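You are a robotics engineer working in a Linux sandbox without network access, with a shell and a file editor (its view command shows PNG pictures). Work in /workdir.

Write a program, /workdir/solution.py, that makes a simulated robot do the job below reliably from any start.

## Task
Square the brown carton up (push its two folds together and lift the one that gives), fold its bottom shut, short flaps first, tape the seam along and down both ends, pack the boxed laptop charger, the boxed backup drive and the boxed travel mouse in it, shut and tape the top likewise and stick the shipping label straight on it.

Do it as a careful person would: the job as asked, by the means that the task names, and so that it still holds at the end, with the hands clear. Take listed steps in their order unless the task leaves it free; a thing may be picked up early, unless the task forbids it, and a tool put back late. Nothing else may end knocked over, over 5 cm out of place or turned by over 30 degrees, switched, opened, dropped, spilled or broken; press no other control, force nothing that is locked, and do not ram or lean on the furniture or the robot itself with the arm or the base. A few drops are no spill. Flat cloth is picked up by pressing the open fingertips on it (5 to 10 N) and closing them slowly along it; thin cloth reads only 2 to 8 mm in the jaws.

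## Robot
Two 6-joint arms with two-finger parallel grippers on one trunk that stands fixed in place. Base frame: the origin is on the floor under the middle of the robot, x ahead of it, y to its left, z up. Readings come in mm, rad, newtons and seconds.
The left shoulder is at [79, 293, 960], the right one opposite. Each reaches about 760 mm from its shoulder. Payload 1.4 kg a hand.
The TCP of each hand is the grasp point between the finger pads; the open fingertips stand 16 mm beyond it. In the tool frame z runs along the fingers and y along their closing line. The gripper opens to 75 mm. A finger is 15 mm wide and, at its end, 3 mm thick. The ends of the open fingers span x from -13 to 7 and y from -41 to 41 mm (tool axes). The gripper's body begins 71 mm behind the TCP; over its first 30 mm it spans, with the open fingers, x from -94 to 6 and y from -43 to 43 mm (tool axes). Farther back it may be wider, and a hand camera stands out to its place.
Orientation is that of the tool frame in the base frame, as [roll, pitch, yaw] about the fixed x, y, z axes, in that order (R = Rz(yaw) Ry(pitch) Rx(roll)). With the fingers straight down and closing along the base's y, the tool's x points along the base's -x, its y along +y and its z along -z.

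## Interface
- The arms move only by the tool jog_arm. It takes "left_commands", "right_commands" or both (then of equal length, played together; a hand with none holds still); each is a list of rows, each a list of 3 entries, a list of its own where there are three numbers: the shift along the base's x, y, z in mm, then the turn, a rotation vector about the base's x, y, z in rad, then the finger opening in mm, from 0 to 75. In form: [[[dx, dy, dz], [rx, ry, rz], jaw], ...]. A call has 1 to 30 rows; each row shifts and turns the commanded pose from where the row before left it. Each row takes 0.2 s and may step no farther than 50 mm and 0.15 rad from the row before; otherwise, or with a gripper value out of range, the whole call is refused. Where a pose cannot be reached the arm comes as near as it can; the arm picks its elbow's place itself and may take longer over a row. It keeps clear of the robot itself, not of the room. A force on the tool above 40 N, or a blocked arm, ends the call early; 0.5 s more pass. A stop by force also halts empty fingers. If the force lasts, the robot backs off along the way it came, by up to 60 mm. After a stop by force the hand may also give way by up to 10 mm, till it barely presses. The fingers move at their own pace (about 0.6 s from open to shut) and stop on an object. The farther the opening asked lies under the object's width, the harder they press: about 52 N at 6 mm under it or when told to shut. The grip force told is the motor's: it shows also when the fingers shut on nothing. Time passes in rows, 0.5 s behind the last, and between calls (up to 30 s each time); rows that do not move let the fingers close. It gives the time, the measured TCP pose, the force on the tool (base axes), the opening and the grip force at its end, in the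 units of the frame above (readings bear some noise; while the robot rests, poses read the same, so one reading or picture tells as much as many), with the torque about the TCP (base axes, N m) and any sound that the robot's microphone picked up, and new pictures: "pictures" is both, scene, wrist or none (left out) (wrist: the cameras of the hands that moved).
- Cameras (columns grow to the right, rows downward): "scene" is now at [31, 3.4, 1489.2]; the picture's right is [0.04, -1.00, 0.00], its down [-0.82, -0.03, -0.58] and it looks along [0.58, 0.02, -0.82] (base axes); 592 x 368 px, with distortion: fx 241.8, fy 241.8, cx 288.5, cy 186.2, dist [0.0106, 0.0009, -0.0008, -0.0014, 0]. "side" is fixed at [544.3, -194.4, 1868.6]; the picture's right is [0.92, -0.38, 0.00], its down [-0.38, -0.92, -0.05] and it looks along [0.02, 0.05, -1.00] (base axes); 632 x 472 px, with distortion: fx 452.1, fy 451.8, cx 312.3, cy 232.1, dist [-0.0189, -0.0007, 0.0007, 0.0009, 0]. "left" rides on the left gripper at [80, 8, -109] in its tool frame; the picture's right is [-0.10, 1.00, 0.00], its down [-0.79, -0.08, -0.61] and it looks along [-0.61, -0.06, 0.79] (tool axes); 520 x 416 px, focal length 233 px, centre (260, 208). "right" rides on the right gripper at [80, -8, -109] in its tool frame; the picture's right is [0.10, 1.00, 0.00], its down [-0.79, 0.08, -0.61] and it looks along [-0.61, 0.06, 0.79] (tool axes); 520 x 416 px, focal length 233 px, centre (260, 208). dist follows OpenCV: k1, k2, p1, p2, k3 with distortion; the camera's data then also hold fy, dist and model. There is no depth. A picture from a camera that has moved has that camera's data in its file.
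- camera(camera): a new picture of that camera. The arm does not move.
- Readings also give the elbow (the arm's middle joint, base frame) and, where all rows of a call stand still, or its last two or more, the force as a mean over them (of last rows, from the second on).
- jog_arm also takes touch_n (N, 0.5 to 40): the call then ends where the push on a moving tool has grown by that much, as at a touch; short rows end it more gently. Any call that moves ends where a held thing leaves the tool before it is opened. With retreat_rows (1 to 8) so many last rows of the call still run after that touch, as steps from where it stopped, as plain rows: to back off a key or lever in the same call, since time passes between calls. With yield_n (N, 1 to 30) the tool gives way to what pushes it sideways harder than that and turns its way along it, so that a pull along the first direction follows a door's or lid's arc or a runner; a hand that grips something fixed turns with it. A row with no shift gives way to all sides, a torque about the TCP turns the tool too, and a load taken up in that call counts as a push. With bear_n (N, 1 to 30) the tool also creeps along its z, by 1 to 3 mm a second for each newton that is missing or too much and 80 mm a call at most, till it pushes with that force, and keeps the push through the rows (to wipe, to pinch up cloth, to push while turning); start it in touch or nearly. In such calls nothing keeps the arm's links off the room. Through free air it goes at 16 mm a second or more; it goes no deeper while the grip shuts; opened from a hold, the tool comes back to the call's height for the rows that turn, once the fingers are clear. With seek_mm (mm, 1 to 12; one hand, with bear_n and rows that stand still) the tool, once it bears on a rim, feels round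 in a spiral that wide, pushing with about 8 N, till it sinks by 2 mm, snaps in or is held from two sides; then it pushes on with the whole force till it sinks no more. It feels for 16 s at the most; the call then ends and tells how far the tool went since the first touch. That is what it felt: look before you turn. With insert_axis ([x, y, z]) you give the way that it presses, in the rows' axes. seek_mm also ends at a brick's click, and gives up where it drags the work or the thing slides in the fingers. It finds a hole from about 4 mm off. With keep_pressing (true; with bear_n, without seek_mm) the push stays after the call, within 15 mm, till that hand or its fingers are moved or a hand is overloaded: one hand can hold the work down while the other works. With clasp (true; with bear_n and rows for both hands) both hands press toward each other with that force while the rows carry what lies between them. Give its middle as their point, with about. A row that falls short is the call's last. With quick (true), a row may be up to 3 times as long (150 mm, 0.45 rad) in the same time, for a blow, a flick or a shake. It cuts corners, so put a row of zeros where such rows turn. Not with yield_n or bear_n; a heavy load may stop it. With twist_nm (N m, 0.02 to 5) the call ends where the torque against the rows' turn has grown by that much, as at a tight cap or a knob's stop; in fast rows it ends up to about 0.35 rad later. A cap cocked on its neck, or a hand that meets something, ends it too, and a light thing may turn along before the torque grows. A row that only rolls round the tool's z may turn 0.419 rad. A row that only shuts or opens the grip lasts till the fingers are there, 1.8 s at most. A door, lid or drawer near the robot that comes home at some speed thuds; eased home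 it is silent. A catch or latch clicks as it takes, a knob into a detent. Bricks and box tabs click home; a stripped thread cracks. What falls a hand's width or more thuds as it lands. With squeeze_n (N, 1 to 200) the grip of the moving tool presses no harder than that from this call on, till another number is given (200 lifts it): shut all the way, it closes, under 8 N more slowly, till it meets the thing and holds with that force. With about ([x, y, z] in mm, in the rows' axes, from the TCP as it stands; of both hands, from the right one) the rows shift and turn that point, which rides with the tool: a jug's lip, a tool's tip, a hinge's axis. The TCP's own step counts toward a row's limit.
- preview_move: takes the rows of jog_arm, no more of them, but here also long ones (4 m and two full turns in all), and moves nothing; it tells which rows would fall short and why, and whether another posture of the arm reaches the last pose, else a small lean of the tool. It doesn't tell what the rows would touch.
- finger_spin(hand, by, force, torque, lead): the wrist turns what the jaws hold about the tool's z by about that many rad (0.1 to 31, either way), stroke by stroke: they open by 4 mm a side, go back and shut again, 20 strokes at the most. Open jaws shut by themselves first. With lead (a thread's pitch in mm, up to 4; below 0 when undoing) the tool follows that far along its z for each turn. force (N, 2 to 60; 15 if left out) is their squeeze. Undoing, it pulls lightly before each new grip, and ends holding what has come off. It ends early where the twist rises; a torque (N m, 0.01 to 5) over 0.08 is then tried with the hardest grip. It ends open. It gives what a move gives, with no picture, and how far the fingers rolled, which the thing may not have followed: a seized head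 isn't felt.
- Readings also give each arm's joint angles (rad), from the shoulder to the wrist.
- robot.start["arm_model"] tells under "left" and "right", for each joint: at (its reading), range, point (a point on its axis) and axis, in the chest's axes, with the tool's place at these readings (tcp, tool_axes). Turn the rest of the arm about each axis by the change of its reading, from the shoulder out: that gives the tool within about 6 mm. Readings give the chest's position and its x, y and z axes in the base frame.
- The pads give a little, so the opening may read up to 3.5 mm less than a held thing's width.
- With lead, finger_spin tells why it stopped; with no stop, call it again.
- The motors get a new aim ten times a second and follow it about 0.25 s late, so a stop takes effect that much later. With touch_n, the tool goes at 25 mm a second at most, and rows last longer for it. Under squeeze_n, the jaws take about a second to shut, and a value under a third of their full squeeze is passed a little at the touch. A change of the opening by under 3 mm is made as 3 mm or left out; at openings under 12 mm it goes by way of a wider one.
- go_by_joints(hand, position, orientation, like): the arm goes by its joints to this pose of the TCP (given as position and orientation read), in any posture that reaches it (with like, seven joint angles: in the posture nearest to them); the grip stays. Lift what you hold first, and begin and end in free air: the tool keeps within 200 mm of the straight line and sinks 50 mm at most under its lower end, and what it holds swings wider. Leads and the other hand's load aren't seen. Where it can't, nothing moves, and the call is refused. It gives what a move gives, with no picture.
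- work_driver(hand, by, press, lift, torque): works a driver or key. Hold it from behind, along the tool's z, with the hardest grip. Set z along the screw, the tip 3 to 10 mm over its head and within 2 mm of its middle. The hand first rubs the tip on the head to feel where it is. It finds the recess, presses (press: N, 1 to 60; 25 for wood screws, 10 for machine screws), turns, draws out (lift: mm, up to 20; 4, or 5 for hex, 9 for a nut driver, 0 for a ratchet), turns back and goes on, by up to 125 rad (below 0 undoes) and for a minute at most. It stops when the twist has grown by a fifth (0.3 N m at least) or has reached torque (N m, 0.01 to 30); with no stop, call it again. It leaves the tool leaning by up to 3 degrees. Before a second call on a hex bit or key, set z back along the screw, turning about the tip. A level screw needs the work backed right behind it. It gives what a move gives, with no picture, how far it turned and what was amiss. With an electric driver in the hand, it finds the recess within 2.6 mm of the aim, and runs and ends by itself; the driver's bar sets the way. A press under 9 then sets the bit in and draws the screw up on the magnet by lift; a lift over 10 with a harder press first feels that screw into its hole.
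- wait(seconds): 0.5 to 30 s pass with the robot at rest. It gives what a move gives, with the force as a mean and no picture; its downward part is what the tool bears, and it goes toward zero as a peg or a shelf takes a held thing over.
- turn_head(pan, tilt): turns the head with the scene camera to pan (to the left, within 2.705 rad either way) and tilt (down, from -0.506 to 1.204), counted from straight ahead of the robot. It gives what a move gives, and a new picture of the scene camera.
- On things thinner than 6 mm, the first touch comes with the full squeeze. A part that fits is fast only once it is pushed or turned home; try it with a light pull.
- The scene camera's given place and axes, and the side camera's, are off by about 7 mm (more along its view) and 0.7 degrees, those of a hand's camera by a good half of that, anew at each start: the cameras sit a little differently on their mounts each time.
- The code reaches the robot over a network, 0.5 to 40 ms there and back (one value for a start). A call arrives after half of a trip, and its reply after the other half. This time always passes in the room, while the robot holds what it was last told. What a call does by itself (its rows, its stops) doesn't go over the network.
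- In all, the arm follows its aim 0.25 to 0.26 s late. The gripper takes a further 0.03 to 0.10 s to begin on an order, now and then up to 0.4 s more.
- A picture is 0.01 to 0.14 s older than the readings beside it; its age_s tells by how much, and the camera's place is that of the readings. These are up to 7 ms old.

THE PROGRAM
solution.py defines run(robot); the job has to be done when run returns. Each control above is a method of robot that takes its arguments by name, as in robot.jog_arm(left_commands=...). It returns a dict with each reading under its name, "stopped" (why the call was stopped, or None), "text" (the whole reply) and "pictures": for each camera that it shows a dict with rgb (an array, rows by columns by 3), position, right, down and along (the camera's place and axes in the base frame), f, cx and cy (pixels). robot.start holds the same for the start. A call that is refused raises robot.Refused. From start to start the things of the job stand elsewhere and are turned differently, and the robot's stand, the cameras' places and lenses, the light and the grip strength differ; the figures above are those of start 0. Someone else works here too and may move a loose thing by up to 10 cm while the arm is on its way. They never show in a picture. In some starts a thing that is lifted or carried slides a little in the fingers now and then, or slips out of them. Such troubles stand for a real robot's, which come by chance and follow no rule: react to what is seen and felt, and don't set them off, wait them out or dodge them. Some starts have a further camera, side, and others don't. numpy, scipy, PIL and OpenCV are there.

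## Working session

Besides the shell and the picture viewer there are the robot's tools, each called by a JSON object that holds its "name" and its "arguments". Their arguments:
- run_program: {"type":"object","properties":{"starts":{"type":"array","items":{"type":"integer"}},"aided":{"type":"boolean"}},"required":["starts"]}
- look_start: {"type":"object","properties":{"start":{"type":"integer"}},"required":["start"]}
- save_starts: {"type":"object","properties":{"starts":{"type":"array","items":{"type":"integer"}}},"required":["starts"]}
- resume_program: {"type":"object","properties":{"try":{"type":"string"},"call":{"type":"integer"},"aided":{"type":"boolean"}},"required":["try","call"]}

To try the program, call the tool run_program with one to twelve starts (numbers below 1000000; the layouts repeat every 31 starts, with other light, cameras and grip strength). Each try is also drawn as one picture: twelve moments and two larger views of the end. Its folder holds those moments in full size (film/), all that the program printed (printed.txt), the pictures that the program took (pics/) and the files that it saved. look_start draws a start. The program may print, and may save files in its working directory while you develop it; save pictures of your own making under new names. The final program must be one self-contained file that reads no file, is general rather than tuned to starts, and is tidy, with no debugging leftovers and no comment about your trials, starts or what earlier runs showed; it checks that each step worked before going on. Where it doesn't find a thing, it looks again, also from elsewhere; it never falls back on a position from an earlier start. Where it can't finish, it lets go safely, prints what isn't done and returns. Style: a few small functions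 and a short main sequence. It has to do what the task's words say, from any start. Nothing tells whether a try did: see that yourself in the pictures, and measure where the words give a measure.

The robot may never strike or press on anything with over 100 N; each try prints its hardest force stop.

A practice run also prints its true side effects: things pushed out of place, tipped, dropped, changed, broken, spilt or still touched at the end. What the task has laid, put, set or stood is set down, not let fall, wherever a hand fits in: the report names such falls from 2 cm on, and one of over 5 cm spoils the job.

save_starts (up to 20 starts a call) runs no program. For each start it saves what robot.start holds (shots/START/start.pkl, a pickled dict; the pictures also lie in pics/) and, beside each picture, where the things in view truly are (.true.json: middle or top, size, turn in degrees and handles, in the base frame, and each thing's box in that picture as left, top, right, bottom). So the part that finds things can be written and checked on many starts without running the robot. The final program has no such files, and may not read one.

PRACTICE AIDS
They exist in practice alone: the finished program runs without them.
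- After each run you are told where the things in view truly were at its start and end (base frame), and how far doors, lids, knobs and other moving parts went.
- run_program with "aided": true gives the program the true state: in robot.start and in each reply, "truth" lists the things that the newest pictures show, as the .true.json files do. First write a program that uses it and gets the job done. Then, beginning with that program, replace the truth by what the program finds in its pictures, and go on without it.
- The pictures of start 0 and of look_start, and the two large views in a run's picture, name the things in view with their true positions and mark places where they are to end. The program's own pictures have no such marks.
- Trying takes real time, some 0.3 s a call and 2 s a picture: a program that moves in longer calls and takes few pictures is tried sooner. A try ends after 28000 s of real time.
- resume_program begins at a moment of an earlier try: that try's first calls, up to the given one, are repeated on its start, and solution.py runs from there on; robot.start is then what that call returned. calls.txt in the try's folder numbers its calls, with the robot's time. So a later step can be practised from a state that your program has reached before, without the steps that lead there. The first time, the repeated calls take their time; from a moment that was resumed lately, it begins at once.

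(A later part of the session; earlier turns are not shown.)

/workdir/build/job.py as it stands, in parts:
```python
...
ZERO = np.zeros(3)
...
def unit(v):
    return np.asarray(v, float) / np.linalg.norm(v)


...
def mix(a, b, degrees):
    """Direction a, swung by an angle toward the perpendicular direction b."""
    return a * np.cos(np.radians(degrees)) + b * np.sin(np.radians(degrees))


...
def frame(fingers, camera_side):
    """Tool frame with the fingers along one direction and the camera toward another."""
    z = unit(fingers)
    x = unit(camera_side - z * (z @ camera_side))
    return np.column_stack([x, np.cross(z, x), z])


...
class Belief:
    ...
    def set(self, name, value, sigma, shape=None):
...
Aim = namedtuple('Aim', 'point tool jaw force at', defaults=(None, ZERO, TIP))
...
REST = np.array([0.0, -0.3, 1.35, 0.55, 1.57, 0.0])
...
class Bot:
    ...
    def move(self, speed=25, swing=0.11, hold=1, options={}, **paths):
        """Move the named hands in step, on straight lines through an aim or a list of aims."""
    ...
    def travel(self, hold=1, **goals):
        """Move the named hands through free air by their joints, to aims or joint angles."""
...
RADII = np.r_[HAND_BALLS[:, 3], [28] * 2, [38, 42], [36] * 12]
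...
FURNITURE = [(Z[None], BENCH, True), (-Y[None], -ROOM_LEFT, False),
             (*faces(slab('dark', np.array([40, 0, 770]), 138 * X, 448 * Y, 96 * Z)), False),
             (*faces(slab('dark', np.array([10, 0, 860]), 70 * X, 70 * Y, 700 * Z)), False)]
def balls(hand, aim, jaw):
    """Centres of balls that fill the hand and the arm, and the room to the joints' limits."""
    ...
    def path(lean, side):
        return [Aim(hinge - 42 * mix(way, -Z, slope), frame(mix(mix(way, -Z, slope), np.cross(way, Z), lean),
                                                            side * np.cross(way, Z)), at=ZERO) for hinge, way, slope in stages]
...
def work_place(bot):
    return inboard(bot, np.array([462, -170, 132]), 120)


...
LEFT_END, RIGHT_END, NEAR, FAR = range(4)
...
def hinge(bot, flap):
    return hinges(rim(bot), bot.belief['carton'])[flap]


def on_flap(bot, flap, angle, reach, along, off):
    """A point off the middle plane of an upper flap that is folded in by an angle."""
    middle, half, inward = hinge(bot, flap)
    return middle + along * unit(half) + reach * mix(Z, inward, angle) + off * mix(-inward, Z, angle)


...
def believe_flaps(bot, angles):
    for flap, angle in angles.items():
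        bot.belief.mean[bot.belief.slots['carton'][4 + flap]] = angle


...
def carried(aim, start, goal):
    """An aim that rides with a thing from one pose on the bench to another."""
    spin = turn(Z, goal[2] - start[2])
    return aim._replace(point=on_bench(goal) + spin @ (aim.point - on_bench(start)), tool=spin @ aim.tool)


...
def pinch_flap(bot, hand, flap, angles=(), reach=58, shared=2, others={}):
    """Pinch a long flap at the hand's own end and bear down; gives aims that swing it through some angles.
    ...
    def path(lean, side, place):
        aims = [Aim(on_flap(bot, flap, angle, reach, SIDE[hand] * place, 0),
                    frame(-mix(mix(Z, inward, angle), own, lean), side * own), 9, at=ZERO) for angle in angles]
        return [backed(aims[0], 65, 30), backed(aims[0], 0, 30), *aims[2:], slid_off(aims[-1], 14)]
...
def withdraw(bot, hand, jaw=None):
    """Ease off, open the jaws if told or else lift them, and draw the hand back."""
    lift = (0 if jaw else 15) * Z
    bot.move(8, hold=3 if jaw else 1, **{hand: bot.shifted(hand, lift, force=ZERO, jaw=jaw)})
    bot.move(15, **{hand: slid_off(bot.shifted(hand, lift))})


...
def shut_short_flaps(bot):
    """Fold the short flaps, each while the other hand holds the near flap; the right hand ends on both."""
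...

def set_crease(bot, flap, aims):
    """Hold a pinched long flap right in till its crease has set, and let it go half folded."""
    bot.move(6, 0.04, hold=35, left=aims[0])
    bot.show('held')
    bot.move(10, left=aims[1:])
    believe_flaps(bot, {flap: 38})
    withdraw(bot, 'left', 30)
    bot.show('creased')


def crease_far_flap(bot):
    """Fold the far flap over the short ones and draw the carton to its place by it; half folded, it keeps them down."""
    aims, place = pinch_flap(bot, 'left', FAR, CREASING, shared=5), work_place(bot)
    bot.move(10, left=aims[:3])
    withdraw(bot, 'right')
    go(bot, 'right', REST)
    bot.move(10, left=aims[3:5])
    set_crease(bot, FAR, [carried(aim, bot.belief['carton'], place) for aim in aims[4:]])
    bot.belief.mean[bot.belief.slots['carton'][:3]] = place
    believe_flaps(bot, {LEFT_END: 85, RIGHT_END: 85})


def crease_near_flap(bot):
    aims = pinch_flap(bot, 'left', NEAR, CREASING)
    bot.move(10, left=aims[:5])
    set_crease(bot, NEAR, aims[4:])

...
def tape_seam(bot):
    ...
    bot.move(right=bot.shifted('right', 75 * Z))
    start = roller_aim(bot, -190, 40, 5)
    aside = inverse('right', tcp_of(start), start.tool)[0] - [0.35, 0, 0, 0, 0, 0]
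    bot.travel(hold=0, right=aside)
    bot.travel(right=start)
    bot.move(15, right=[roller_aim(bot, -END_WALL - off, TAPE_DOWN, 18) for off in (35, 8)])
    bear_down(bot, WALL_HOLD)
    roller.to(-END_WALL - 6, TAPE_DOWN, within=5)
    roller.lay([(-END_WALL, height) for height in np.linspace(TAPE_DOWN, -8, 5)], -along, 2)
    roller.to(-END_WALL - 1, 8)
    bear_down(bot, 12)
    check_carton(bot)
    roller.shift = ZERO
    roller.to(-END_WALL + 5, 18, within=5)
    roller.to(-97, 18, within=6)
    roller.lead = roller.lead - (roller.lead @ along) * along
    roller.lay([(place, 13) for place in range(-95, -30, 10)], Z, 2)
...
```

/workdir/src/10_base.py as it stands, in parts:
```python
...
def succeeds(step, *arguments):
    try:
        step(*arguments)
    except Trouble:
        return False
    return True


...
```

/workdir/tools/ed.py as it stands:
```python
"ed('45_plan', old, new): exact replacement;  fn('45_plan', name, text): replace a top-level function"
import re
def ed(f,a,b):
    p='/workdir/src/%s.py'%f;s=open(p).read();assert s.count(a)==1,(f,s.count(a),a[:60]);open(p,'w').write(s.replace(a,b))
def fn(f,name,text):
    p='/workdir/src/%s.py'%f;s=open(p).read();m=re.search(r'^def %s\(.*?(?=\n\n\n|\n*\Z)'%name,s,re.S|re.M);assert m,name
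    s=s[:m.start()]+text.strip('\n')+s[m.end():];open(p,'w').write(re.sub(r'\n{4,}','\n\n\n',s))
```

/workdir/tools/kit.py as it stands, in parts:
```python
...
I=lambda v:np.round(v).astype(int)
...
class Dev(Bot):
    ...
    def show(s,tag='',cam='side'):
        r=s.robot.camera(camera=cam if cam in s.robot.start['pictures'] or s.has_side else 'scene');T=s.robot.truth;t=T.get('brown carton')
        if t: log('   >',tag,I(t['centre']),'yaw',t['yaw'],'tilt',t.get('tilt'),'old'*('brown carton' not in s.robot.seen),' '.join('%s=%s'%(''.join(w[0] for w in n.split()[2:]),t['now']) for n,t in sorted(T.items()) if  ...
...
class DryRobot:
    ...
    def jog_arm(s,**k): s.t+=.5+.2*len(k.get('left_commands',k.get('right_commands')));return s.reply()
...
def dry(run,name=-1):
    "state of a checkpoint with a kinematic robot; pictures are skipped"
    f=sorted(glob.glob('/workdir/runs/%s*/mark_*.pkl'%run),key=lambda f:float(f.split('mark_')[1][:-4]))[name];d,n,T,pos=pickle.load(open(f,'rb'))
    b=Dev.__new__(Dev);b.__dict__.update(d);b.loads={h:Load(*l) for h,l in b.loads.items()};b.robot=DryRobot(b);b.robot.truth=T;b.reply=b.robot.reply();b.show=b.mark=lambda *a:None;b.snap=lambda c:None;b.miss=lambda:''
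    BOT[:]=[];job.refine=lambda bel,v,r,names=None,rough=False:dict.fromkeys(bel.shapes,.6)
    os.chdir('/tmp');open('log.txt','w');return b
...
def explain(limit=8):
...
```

```bash
cd /workdir && cat > tools/g5.py <<'EOF'
import sys; sys.path.insert(0,'/workdir/tools')
from kit import *
explain(int(sys.argv[3]) if len(sys.argv)>3 else 6)
for x,y,psi in eval(sys.argv[1]):
  for rm in eval(sys.argv[2]):
    b=dry('108_start2',2);b.belief.set('carton',[x,y,psi,-16*(rm>100),0,0,0,-5],[1]*8,partial(box_shape,rm));b.travel(left=REST,right=REST)
    print(x,y,psi,rm);job.work_place=lambda b:np.array([x,y,psi]);shut_short_flaps(b);succeeds(shut_long_flaps,b)
EOF
python3 tools/g5.py "[(462,-170,132),(475,-160,132)]" "[94.5]" 14; grep -A3 "ease left" runs/121_start5/log.txt | grep -B1 -A2 "(-[0-9]*, [12]0, " | head -20; grep "TROUBLE" runs/121_start14/log.txt; sed -n 1,152p src/10_base.py
```

```text
462 -170 132 94.5
   pinch_flap left (-39, 49, 12) []
   flap_path right (94, 72, 75) []
   pinch_flap right (-33, 64, 16) []
   flap_path left (-48, 40, -90) []
   flap_path right (42, 70, 0) ['6:12 [ -4  33 -93]~w-3']
   pinch_flap left (-41, 27, 46) ['5:14 arm3~w2', '6:3 [  3 -13 -27]~w-7t', '7:12 arm3~w2']
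   pinch_flap left (-55, 27, -46) ['5:6 [-49   3 -27]~w-1', '6:3 [  3   9 -12]~w-6t', '7:7 [-49   3 -27]~w-1', '8:8 [-49  13 -27]~w-1']
   press_long_flaps left (-48, 50, 0) []
475 -160 132 94.5
   pinch_flap left (-39, 49, 12) []
   flap_path right (94, 72, 75) []
   pinch_flap right (-33, 64, 16) []
   flap_path left (-48, 40, -90) []
   flap_path right (42, 70, 0) ['6:12 [ -4 -33 -93]~w-3']
   pinch_flap left (-41, 27, 46) ['6:3 [  3 -13 -27]~w-7t']
   pinch_flap left (-55, 27, -46) ['5:6 [-49   3 -27]~w-1', '6:3 [  3   9 -12]~w-6t', '7:7 [-49   3 -27]~w-1', '8:8 [-49  13 -27]~w-1']
   press_long_flaps left (-48, 50, 0) []
--
   # ease left -3 (-52, 20, -8)
go:897 380 l [441 -24 981] e [-2  2 -5] [1 1 1] F [0 0 0] g30 
   # fit glance carton 0.49 [ 468.2 -186.8  130.7   -3.2   77.7   92.1   -1.6   -8.6] ERR along -1.3 across -3.5 yaw -0.3
--
--
   # ease left 4 (-48, 10, 2)
go:896 412 l [ 313 -118 1053] e [ 1  2 -3] [2 0 0] F [0 0 1] g30 
go:897 414 l [ 302 -108  976] e [1 1 0] [1 0 0] F [0 0 0] g30 
--
--
   # ease left 12 (-40, 20, 0)
   # ease right 12 (80, 30, -180)
   # way left 2 -3 [58, 17]
--
--
   # ease left -1 (-50, 10, -7)
go:897 1027 l [420  -5 903] e [1 2 0] [0 1 1] F [ 0 -1 -1] g30 
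   # fit glance carton 0.41 [ 453.1 -174.9  131.1   -0.1   86.1   89.8   -2.1   -6.3] ERR along -0.1 across -2.7 yaw -0.5
--
  TROUBLE a pose is out of reach ['right hand out of reach, approached as far as the arm can: row 3 (row 3: joint 4 at its end (1 is at the shoulder); short by 17.0 mm and 0.035 rad)'] [array([423,  60, 933])]
  TROUBLE stopped in row 4 (left hand): the held thing left the tool; the commanded pose is now the measured o [] [array([414,  58, 801])]
  TROUBLE a pose is out of reach ["left hand out of reach, approached as far as the arm can: row 6 (row 6: the arm would meet the robot's body; short by 9.0 mm and 0.07 rad)"] [array([ 428, -109,  853])]
"""Square up a flat carton, shut and tape its bottom, pack it, shut and tape its top, label it.

Lengths are in mm, forces in N, angles in degrees (joint angles and rotation vectors in rad).
"""
import re
from collections import namedtuple
from contextlib import suppress
from copy import deepcopy
from functools import cache, partial
from itertools import cycle, groupby, product

import cv2
import numpy as np
from scipy.ndimage import binary_fill_holes
from scipy.spatial.distance import cdist
from scipy.spatial.transform import Rotation

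X, Y, Z = np.eye(3)
ZERO = np.zeros(3)
HANDS = ('left', 'right')
CAMERAS = ('scene', *HANDS)
BENCH, ROOM_LEFT = 740.0, 480.0


class Trouble(Exception):
    """A step did not work."""


def succeeds(step, *arguments):
    try:
        step(*arguments)
    except Trouble:
        return False
    return True


# ---------------------------------------------------------------- geometry

def unit(v):
    return np.asarray(v, float) / np.linalg.norm(v)


def rot(vector):
    return cv2.Rodrigues(np.asarray(vector, float))[0]


def rotvec(matrix):
    return Rotation.from_matrix(matrix).as_rotvec()


def turn(axis, degrees):
    return rot(np.asarray(axis) * np.radians(degrees))


def mix(a, b, degrees):
    """Direction a, swung by an angle toward the perpendicular direction b."""
    return a * np.cos(np.radians(degrees)) + b * np.sin(np.radians(degrees))


def level(heading):
    return mix(X, Y, heading)


def heading_of(v):
    return np.degrees(np.arctan2(v[1], v[0]))


def wrap(degrees, period=360):
    return (degrees + period / 2) % period - period / 2


def on_bench(p, height=0.0):
    return np.array([p[0], p[1], BENCH + height])


def frame(fingers, camera_side):
    """Tool frame with the fingers along one direction and the camera toward another."""
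    z = unit(fingers)
    x = unit(camera_side - z * (z @ camera_side))
    return np.column_stack([x, np.cross(z, x), z])


def reaching(heading, slope, roll=0.0):
    """Tool frame whose fingers point along a heading and down by a slope, camera below."""
    ahead = level(heading)
    return frame(mix(ahead, -Z, slope), mix(-Z, -ahead, slope)) @ turn(Z, roll)


# ---------------------------------------------------------------- the arms' build

JOINT_MIN = np.array([-2.583, -1.536, 0.035, -1.536, 0.035, -2.059])
JOINT_MAX = np.array([3.019, 2.059, 3.054, 1.536, 3.107, 2.059])
JOINT_SWEEP = np.array([450, 300, 300, 250, 200, 100])
STIFFNESS = np.array([330e3, 400e3, 280e3, 14e3, 12e3, 10e3])
LINKS = np.array([[0, 0, 0], [20, 0, 0], [20, 0, 264], [265, 0, 324], [339, 0, 324],
                  [374.3, 0, 324], [505.3, 0, 280.0]])
LINK_WEIGHTS, FLEX = [0, 0, 12, 5, 4.5, 8, 3], 1.05e-6
SIDE = {'left': 1, 'right': -1}
TIP = np.array([-3, 0, 16.0])


def shoulder(hand):
    return np.array([60, 300 * SIDE[hand], 960.0])


def forward(hand, joints):
    """Points on the six joint axes and the TCP, the tool frame, and the axes."""
    side = SIDE[hand]
    points = LINKS + shoulder(hand)
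    axes = np.array([-side * Z, Y, Y, Y, side * Z, -side * X])
    tool = np.column_stack([-Z, Y, X])
    for j, angle in enumerate(joints - np.array([0, 0, np.pi / 2, 0, np.pi / 2, 0])):
        step = rot(axes[j] * angle)
        points[j + 1:] = points[j] + (points[j + 1:] - points[j]) @ step.T
        axes[j + 1:] = axes[j + 1:] @ step.T
        tool = step @ tool
    return points, tool, axes


def inverse(hand, tcp, tool):
    """Joint angles for a pose, and the room (degrees, or mm / 2 of reach) left to the limits."""
    side = SIDE[hand]
    wrist = tcp - tool @ [44, 0, 166.3] - shoulder(hand)
    swing = np.arctan2(wrist[1], wrist[0])
    local = rot(-swing * Z) @ tool
    pitch = np.arctan2(-local[2, 2], local[0, 2])
    pitch += 2 * np.pi * (pitch < -2)
    yaw = np.arcsin(np.clip(local[1, 2], -1, 1))
    out = np.hypot(wrist[0], wrist[1]) - 20 - 74 * np.cos(pitch)
    up = wrist[2] + 74 * np.sin(pitch)
    upper, fore, span = 264, np.hypot(245, 60), np.hypot(out, up)
    bend = np.arccos(np.clip((span ** 2 + upper ** 2 - fore ** 2) / (2 * span * upper), -1, 1))
    lift = np.arctan2(out, up) - bend
    dip = np.arctan2(upper * np.cos(lift) - up, out - upper * np.sin(lift)) + np.arctan2(60, 245)
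    rest = (rot(pitch * Y) @ rot(yaw * Z)).T @ local
    joints = np.array([-side * swing, lift, dip - lift + np.pi / 2, pitch - dip,
                       np.pi / 2 + side * yaw, -side * np.arctan2(rest[2, 1], rest[1, 1])])
    room = np.degrees(min((joints - JOINT_MIN).min(), (JOINT_MAX - joints).min()))
    return joints, min(room, (upper + fore - span) / 2)


def droop(hand, joints):
    """How far the links bend under their own weight, as joint angles."""
    points, _, axes = forward(hand, joints)
    moments = np.cross(points[None] - points[:6, None], -Z) * np.triu([LINK_WEIGHTS] * 6)[..., None]
    return FLEX * (axes * moments.sum(1)).sum(1)


def true_arm(hand, joints, errors):
    """Like forward, for an arm whose errors are six joint offsets and a shift."""
    points, tool, axes = forward(hand, joints + errors[:6] + droop(hand, joints))
    return points + errors[6:9], tool, axes
```

```bash
cd /workdir && cat > tools/g13.py <<'EOF'
import sys; sys.path.insert(0,'/workdir/tools')
from kit import *
b=dry('108_start2',2)
n=len(job.HAND_BALLS)
for x,y in ((462,-170),(477,-170),(477,-155),(462,-155)):
  b.belief.set('carton',[x,y,132,0,86,90,-2,-5],[1]*8,partial(box_shape,94.5))
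  _,half,inward=hinge(b,FAR);own=unit(half)
  for lean,place,reach in ((80,85,58),(70,85,58),(80,85,50),(80,95,58)):
    o=[]
    for angle in (46,60,70,76):
        a=Aim(on_flap(b,FAR,angle,reach,place,0),frame(-mix(mix(Z,inward,angle),own,lean),own),9,at=ZERO)
        c,room=balls('left',a,3);nn,off,_=FURNITURE[2];g=(c@nn.T-off).max(1)-RADII
        o.append('%d:%d %s r%d'%(angle,g.min(),I(c[g.argmin()]),room))
    print(x,y,lean,place,reach,o)
EOF
python3 tools/g13.py; grep -n "robot's body" runs/*/log.txt | cut -c1-260 | tail -8
```

```text
462 -170 80 85 58 ['46:26 [244  56 934] r17', '60:12 [232  46 906] r11', '70:6 [227  41 884] r6', '76:4 [224  39 869] r3']
462 -170 70 85 58 ['46:53 [244  33 962] r33', '60:18 [229  21 927] r24', '70:2 [222  15 898] r16', '76:0 [219  12 880] r11']
462 -170 80 85 50 ['46:27 [247  60 928] r16', '60:16 [237  50 902] r10', '70:11 [231  45 881] r5', '76:8 [223  53 908] r2']
462 -170 80 95 58 ['46:26 [237  64 934] r16', '60:6 [226  54 906] r9', '70:0 [220  48 884] r4', '76:-1 [218  46 869] r1']
477 -170 80 85 58 ['46:37 [257  55 934] r19', '60:25 [246  45 906] r12', '70:19 [240  39 884] r7', '76:16 [230  48 909] r5']
477 -170 70 85 58 ['46:53 [257  32 962] r34', '60:22 [242  20 927] r25', '70:15 [235  14 898] r17', '76:12 [232  11 879] r13']
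477 -170 80 85 50 ['46:40 [260  58 928] r18', '60:29 [250  49 902] r12', '70:22 [236  55 920] r7', '76:20 [235  52 907] r4']
477 -170 80 95 58 ['46:30 [250  63 934] r17', '60:19 [239  52 906] r11', '70:13 [233  47 884] r6', '76:10 [224  55 910] r3']
477 -155 80 85 58 ['46:35 [256  69 934] r17', '60:24 [244  59 906] r10', '70:18 [238  54 884] r5', '76:15 [229  61 910] r2']
477 -155 70 85 58 ['46:53 [255  46 962] r32', '60:21 [241  34 927] r23', '70:14 [234  28 898] r15', '76:11 [231  26 879] r10']
477 -155 80 85 50 ['46:39 [259  72 928] r16', '60:28 [248  62 902] r9', '70:21 [235  68 921] r5', '76:19 [234  65 908] r2']
477 -155 80 95 58 ['46:28 [249  76 934] r15', '60:17 [238  66 906] r8', '70:11 [232  61 884] r3', '76:9 [230  59 869] r0']
462 -155 80 85 58 ['46:26 [242  70 934] r15', '60:11 [231  60 906] r9', '70:5 [225  55 884] r4', '76:3 [223  53 869] r0']
462 -155 70 85 58 ['46:53 [242  47 962] r31', '60:18 [228  35 927] r21', '70:1 [221  29 898] r14', '76:-1 [218  27 879] r9']
462 -155 80 85 50 ['46:25 [246  74 928] r14', '60:15 [235  64 902] r8', '70:9 [230  59 881] r3', '76:7 [228  57 867] r0']
462 -155 80 95 58 ['46:26 [236  78 934] r14', '60:4 [225  68 906] r7', '70:-1 [219  62 884] r2', '76:-3 [217  60 869] r-1']
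runs/104_start1/log.txt:59:  TROUBLE a pose is out of reach ["left hand out of reach, approached as far as the arm can: row 3 (row 3: the arm would meet the robot's body; short by 17.0 mm and 0.035 rad)"] [array([397, -78, 853])]
runs/121_start14/log.txt:712:   ? left hand out of reach, approached as far as the arm can: row 6 (row 6: the arm would meet the robot's body; short by 9.0 mm and 0.07 rad)
runs/121_start14/log.txt:713:  TROUBLE a pose is out of reach ["left hand out of reach, approached as far as the arm can: row 6 (row 6: the arm would meet the robot's body; short by 9.0 mm and 0.07 rad)"] [array([ 428, -109,  853])]
```

```bash
cd /workdir && cat > /tmp/e.py <<'EOF'
import sys; sys.path.insert(0,'tools')
from ed import *
fn('64_flaps','crease_far_flap','''
def crease_far_flap(bot):
    """Fold the far flap over the short ones and draw the carton to its place by it; half folded, it keeps them down.

    While the flap is right in, the carton stands a little farther out, to keep the wrist off the robot's body.
    """
    aims, place = pinch_flap(bot, 'left', FAR, CREASING, shared=5), work_place(bot)
    bot.move(10, left=aims[:3])
    withdraw(bot, 'right')
    go(bot, 'right', REST)
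    aims = [carried(aim, bot.belief['carton'], place + out * X) for aim, out in zip(aims[3:], (12, 18, 12, 0))]
    bot.move(6, left=aims[:2])
    set_crease(bot, FAR, aims[1:])
    bot.belief.mean[bot.belief.slots['carton'][:3]] = place
    believe_flaps(bot, {LEFT_END: 85, RIGHT_END: 85})
''')
fn('64_flaps','set_crease','''
def set_crease(bot, flap, aims):
    """Hold a pinched long flap right in till its crease has set, and let it go half folded."""
    bot.move(hold=35, left=aims[0])
    bot.show('held')
    bot.move(6, left=aims[1:])
    believe_flaps(bot, {flap: 38})
    withdraw(bot, 'left', 30)
    bot.show('creased')
''')
ed('66_tape',"np.linspace(TAPE_DOWN, -8, 5)], -along, 2)","np.linspace(TAPE_DOWN, -13, 5)], -along, 2)")
EOF
python3 /tmp/e.py; tools/sol <<'EOF'
r=b.robot
def j(rows):
    x=r.jog_arm(left_commands=rows,pictures='none');log(x['left_position'],x['stopped'],[l for l in x['text'].split('\n') if 'reach' in l or 'commanded' in l])
z=[0,0,0]
j([[[10,0,0],z,75]]*3+[[z,z,75]]*2)
j([[[40,0,0],z,75]]*6+[[z,z,75]]*2)
j([[z,z,75]]*2)
j([[[-40,0,0],z,75]]*6+[[z,z,75]]*2)
j([[[40,0,0],z,75]]*6+[[[-40,0,0],z,75]]*6+[[z,z,75]]*2)
EOF
tools/seg 121_start3 "MARK 4" "FAILED" 130 | tail -22
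```

```text
go:897 500 r [344 -684 853] e [-4 4 -1] [-1 0 0] F [-1 3 1] g60 
 # confirm gun 0.68 [423.8 -610.1 31.7] [420. -610. 30.]
 # fit confirm gun 0.74 [422.9 -610.2 31.1] 
take_gun:1114 502 r [341 -682 807] e [-4 6 -2] [0 1 0] F [0 -1 0] g60 
take_gun:1115 505 r [343 -684 769] e [-3 4 0] [0 0 0] F [-1 0 0] g60 
take_gun:1116 506 r [343 -684 768] e [-3 4 -1] [0 0 0] F [0 -1 2] g22 
take_gun:1121 508 r [345 -684 807] e [-1 4 -7] [0 0 0] F [0 0 -5] g22 
tape_seam:1754 509 r [346 -689 884] e [0 -2 -5] [0 0 0] F [0 0 -6] g22 
tape_seam:1757 516 r [575 -535 1145] e [1 0 1] [0 0 -1] F [-2 2 -5] g22 !!0
tape_seam:1758 517 r [577 -316 939] e [-10 3 -9] [0 0 0] F [1 0 -3] g22 !!-6
tape_seam:1759 520 r [542 -272 854] e [-4 0 -8] [0 1 0] F [3 -2 -3] g22 
bear_down:1747 522 l [423 -138 905] e [-8 0 -4] [1 1 -1] F [0 -1 32] g43 
 # -126.5 -47 miss [2 -2 -7] [0 0 0] [0 0 0] [-3 2 -4]
 # -126.5 -47 miss [-4 3 1] [-1 1 4] [0 0 0] [1 -1 -5]
 # -126.5 -47 miss [3 0 -3] [2 0 3] [0 0 0] [-3 3 -3]
 # -120.5 -47 miss [-2 2 0] [0 0 5] [0 0 0] [-3 0 -6]
 # -120.5 -47 miss [2 1 3] [0 -1 5] [-1 0 0] [-9 2 -4]
 # -120.5 -37.25 miss [2 -1 -4] [0 -2 3] [0 0 0] [-7 0 -6]
 # -120.5 -27.5 miss [1 0 0] [0 -2 6] [1 0 0] [-5 -1 -6]
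 # -120.5 -17.75 miss [0 1 3] [0 -2 6] [2 0 0] [-5 0 -6]
 # -120.5 -8 miss [62 -9 27] [0 -2 4] [2 0 0] [2 0 -4]
FAILED Trouble('the roller has left its track') [('steps', 139), ('tape_seam', 1762), ('lay', 1714), ('to', 1708)]
```

{"name": "run_program", "arguments": {"starts": [0]}}

```text
start 0: the program ran to its end; ended at 9 s after 5 calls; force stops 0; side effects: none; picture: runs/124_start0/film.png
truly, at the start (base frame, mm): brown carton middle [526.0, -158.0, 742.0], turned -86.0 degrees; boxed laptop charger middle [401.0, 106.0, 757.0], turned 69.0 degrees; brown carton inside top [486.0, -161.0, 818.0], turned -86.0 degrees; boxed backup drive middle [509.0, 51.0, 752.0], turned 73.0 degrees; boxed travel mouse middle [490.0, 237.0, 758.0], turned 179.0 degrees; shipping label middle [607.0, 66.0, 815.0], turned -94.0 degrees; brown carton left bottom flap middle [444.0, -134.0, 748.0], turned to 0.0 degrees (shut 90.0, open 0.0); brown carton front bottom flap middle [442.0, -165.0, 742.0], turned to 0.0 degrees (shut 90.0, open 0.0); brown carton back bottom flap middle [454.0, -314.0, 751.0], turned to 0.0 degrees (shut 90.0, open 0.0); brown carton left wall middle [523.0, -128.0, 748.0], turned to 2.0 degrees (shut 90.0, open 0.0); label feeder middle [633.0, 64.0, 777.0], turned -94.0 degrees; brown carton back wall middle [537.0, -308.0, 751.0], turned to 178.0 degrees (shut 90.0, open 0.0); brown carton left top flap middle [603.0, -122.0, 748.0], turned to 0.0 degrees (shut 90.0, open 0.0); brown carton front top flap middle [609.0, -152.0, 742.0], turned to 0.0 degrees (shut 90.0, open 0.0); brown carton back top flap middle [621.0, -301.0, 751.0], turned to 0.0 degrees (shut 90.0, open 0.0)
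truly, at the end (base frame, mm): brown carton middle [526.0, -158.0, 742.0], turned -86.0 degrees; boxed laptop charger middle [401.0, 106.0, 757.0], turned 69.0 degrees; brown carton inside top [486.0, -161.0, 818.0], turned -86.0 degrees; boxed backup drive middle [509.0, 51.0, 752.0], turned 73.0 degrees; boxed travel mouse middle [490.0, 237.0, 758.0], turned 179.0 degrees; shipping label middle [607.0, 66.0, 815.0], turned -94.0 degrees; brown carton left bottom flap middle [444.0, -134.0, 748.0], turned to 0.0 degrees (shut 90.0, open 0.0); brown carton front bottom flap middle [442.0, -165.0, 742.0], turned to 0.0 degrees (shut 90.0, open 0.0); brown carton back bottom flap middle [454.0, -314.0, 751.0], turned to 0.0 degrees (shut 90.0, open 0.0); brown carton left wall middle [523.0, -128.0, 748.0], turned to 2.0 degrees (shut 90.0, open 0.0); brown carton back wall middle [537.0, -308.0, 751.0], turned to 178.0 degrees (shut 90.0, open 0.0); brown carton left top flap middle [603.0, -122.0, 748.0], turned to 0.0 degrees (shut 90.0, open 0.0); brown carton front top flap middle [609.0, -152.0, 742.0], turned to 0.0 degrees (shut 90.0, open 0.0); brown carton back top flap middle [621.0, -301.0, 751.0], turned to 0.0 degrees (shut 90.0, open 0.0)
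truly, parts that move: brown carton left bottom flap turns from 90 (shut) to 0 (open) degrees: 0 at the start, 0 to 0 on the way, 0 at the end; brown carton front bottom flap turns from 90 (shut) to 0 (open) degrees: 0 at the start, 0 to 0 on the way, 0 at the end; brown carton back bottom flap turns from 90 (shut) to 0 (open) degrees: 0 at the start, 0 to 0 on the way, 0 at the end; brown carton left wall turns from 90 (shut) to 0 (open) degrees: 2 at the start, 2 to 2 on the way, 2 at the end; brown carton back wall turns from 90 (shut) to 0 (open) degrees: 178 at the start, 178 to 178 on the way, 178 at the end; brown carton left top flap turns from 90 (shut) to 0 (open) degrees: 0 at the start, 0 to 0 on the way, 0 at the end; brown carton front top flap turns from 90 (shut) to 0 (open) degrees: 0 at the start, 0 to 0 on the way, 0 at the end; brown carton back top flap turns from 90 (shut) to 0 (open) degrees: 0 at the start, 0 to 0 on the way, 0 at the end
```

```bash
cd /workdir && cat $(ls -d runs/* | sort -V | tail -1)/log.txt | cut -c1-400
```

```text
   ? left joints allow a turn about the tool's z of: [2.443, -1.745]
[391.7, 166.9, 957.1] None []
   ? left hand out of reach, approached as far as the arm can: row 2 (row 2: joint 4 at its end (1 is at the shoulder); short by 11.0 mm and 0.0 rad)
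[460.7, 167.0, 954.9] None ['left hand out of reach, approached as far as the arm can: row 2 (row 2: joint 4 at its end (1 is at the shoulder); short by 11.0 mm and 0.0 rad)']
[460.2, 167.3, 954.6] None []
[218.6, 167.6, 955.2] None []
[218.5, 165.7, 954.5] None []
```

```bash
cd /workdir && grep -n -B12 -A12 "TROUBLE a pose is out of reach \['right" runs/121_start14/log.txt | sed -E 's/ +/ /g' | cut -c1-150
```

```text
453-go:897 772 l [ 441 296 1331] e [ 2 -4 -6] [ 1 1 -1] F [ 0 -1 -1] g60 
454- # ease right 14 (0, 90, -75)
455-go:896 778 r [420 68 910] e [-7 -6 -5] [ 0 0 -1] F [0 0 0] g75 !!0
456-go:897 780 r [377 19 851] e [-3 -1 -1] [-1 0 0] F [-1 -2 0] g71 
457- # confirm charger 0.67 [380. 20. 75.] [385. 20. 72.]
458- # fit confirm charger 0.48 [383.8 20.5 75.2] 
459-pick_item:1903 782 r [384 22 814] e [0 1 5] [0 0 0] F [0 1 1] g71 
460-arrive:681 784 r [382 21 781] e [-2 0 4] [0 0 0] F [0 0 0] g71 
461-arrive:684 785 r [384 19 777] e [-1 -1 3] [0 0 0] F [-2 -3 0] g71 
462-pick_item:1905 788 r [385 21 776] e [0 1 2] [0 0 0] F [0 0 2] g54 
463-pick_item:1909 790 r [385 20 847] e [ 1 0 -5] [0 0 0] F [ 0 0 -3] g54 
464- ? right hand out of reach, approached as far as the arm can: row 3 (row 3: joint 4 at its end (1 is at the shoulder); short by 17.0 mm and 0.035 
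465: TROUBLE a pose is out of reach ['right hand out of reach, approached as far as the arm can: row 3 (row 3: joint 4 at its end (1 is at the shoulde
466- # RETRY charger a pose is out of reach
467-succeeds:31 793 r [415 50 915] e [ -8 -10 -3] [-2 1 0] F [ 0 0 -2] g54 
468-succeeds:31 794 r [416 51 900] e [-7 -9 -3] [-1 1 0] F [ 2 3 -2] g54 
469-succeeds:31 795 r [417 52 887] e [-6 -8 -1] [-1 1 0] F [ 2 2 -2] g54 
470-succeeds:31 797 r [417 51 869] e [-6 -8 -4] [-1 1 0] F [ 3 3 -2] g54 
471-succeeds:31 798 r [416 51 856] e [-7 -9 -2] [-1 1 0] F [ 2 2 -1] g54 
472-succeeds:31 799 r [417 51 845] e [-6 -8 2] [-1 1 0] F [ 1 1 -2] g54 
473-succeeds:31 801 r [417 51 832] e [-6 -8 5] [-1 1 0] F [ 0 0 -1] g54 
474-succeeds:31 802 r [417 51 817] e [-6 -8 4] [-1 1 0] F [-1 0 -1] g54 
475-succeeds:31 803 r [417 52 803] e [-6 -8 5] [-1 0 0] F [-1 0 -1] g54 
476-succeeds:31 804 r [415 51 788] e [-8 -8 5] [-1 1 0] F [-1 0 -1] g54 
477-succeeds:31 806 r [417 52 777] e [-6 -7 9] [0 1 0] F [-1 1 6] g54 
```

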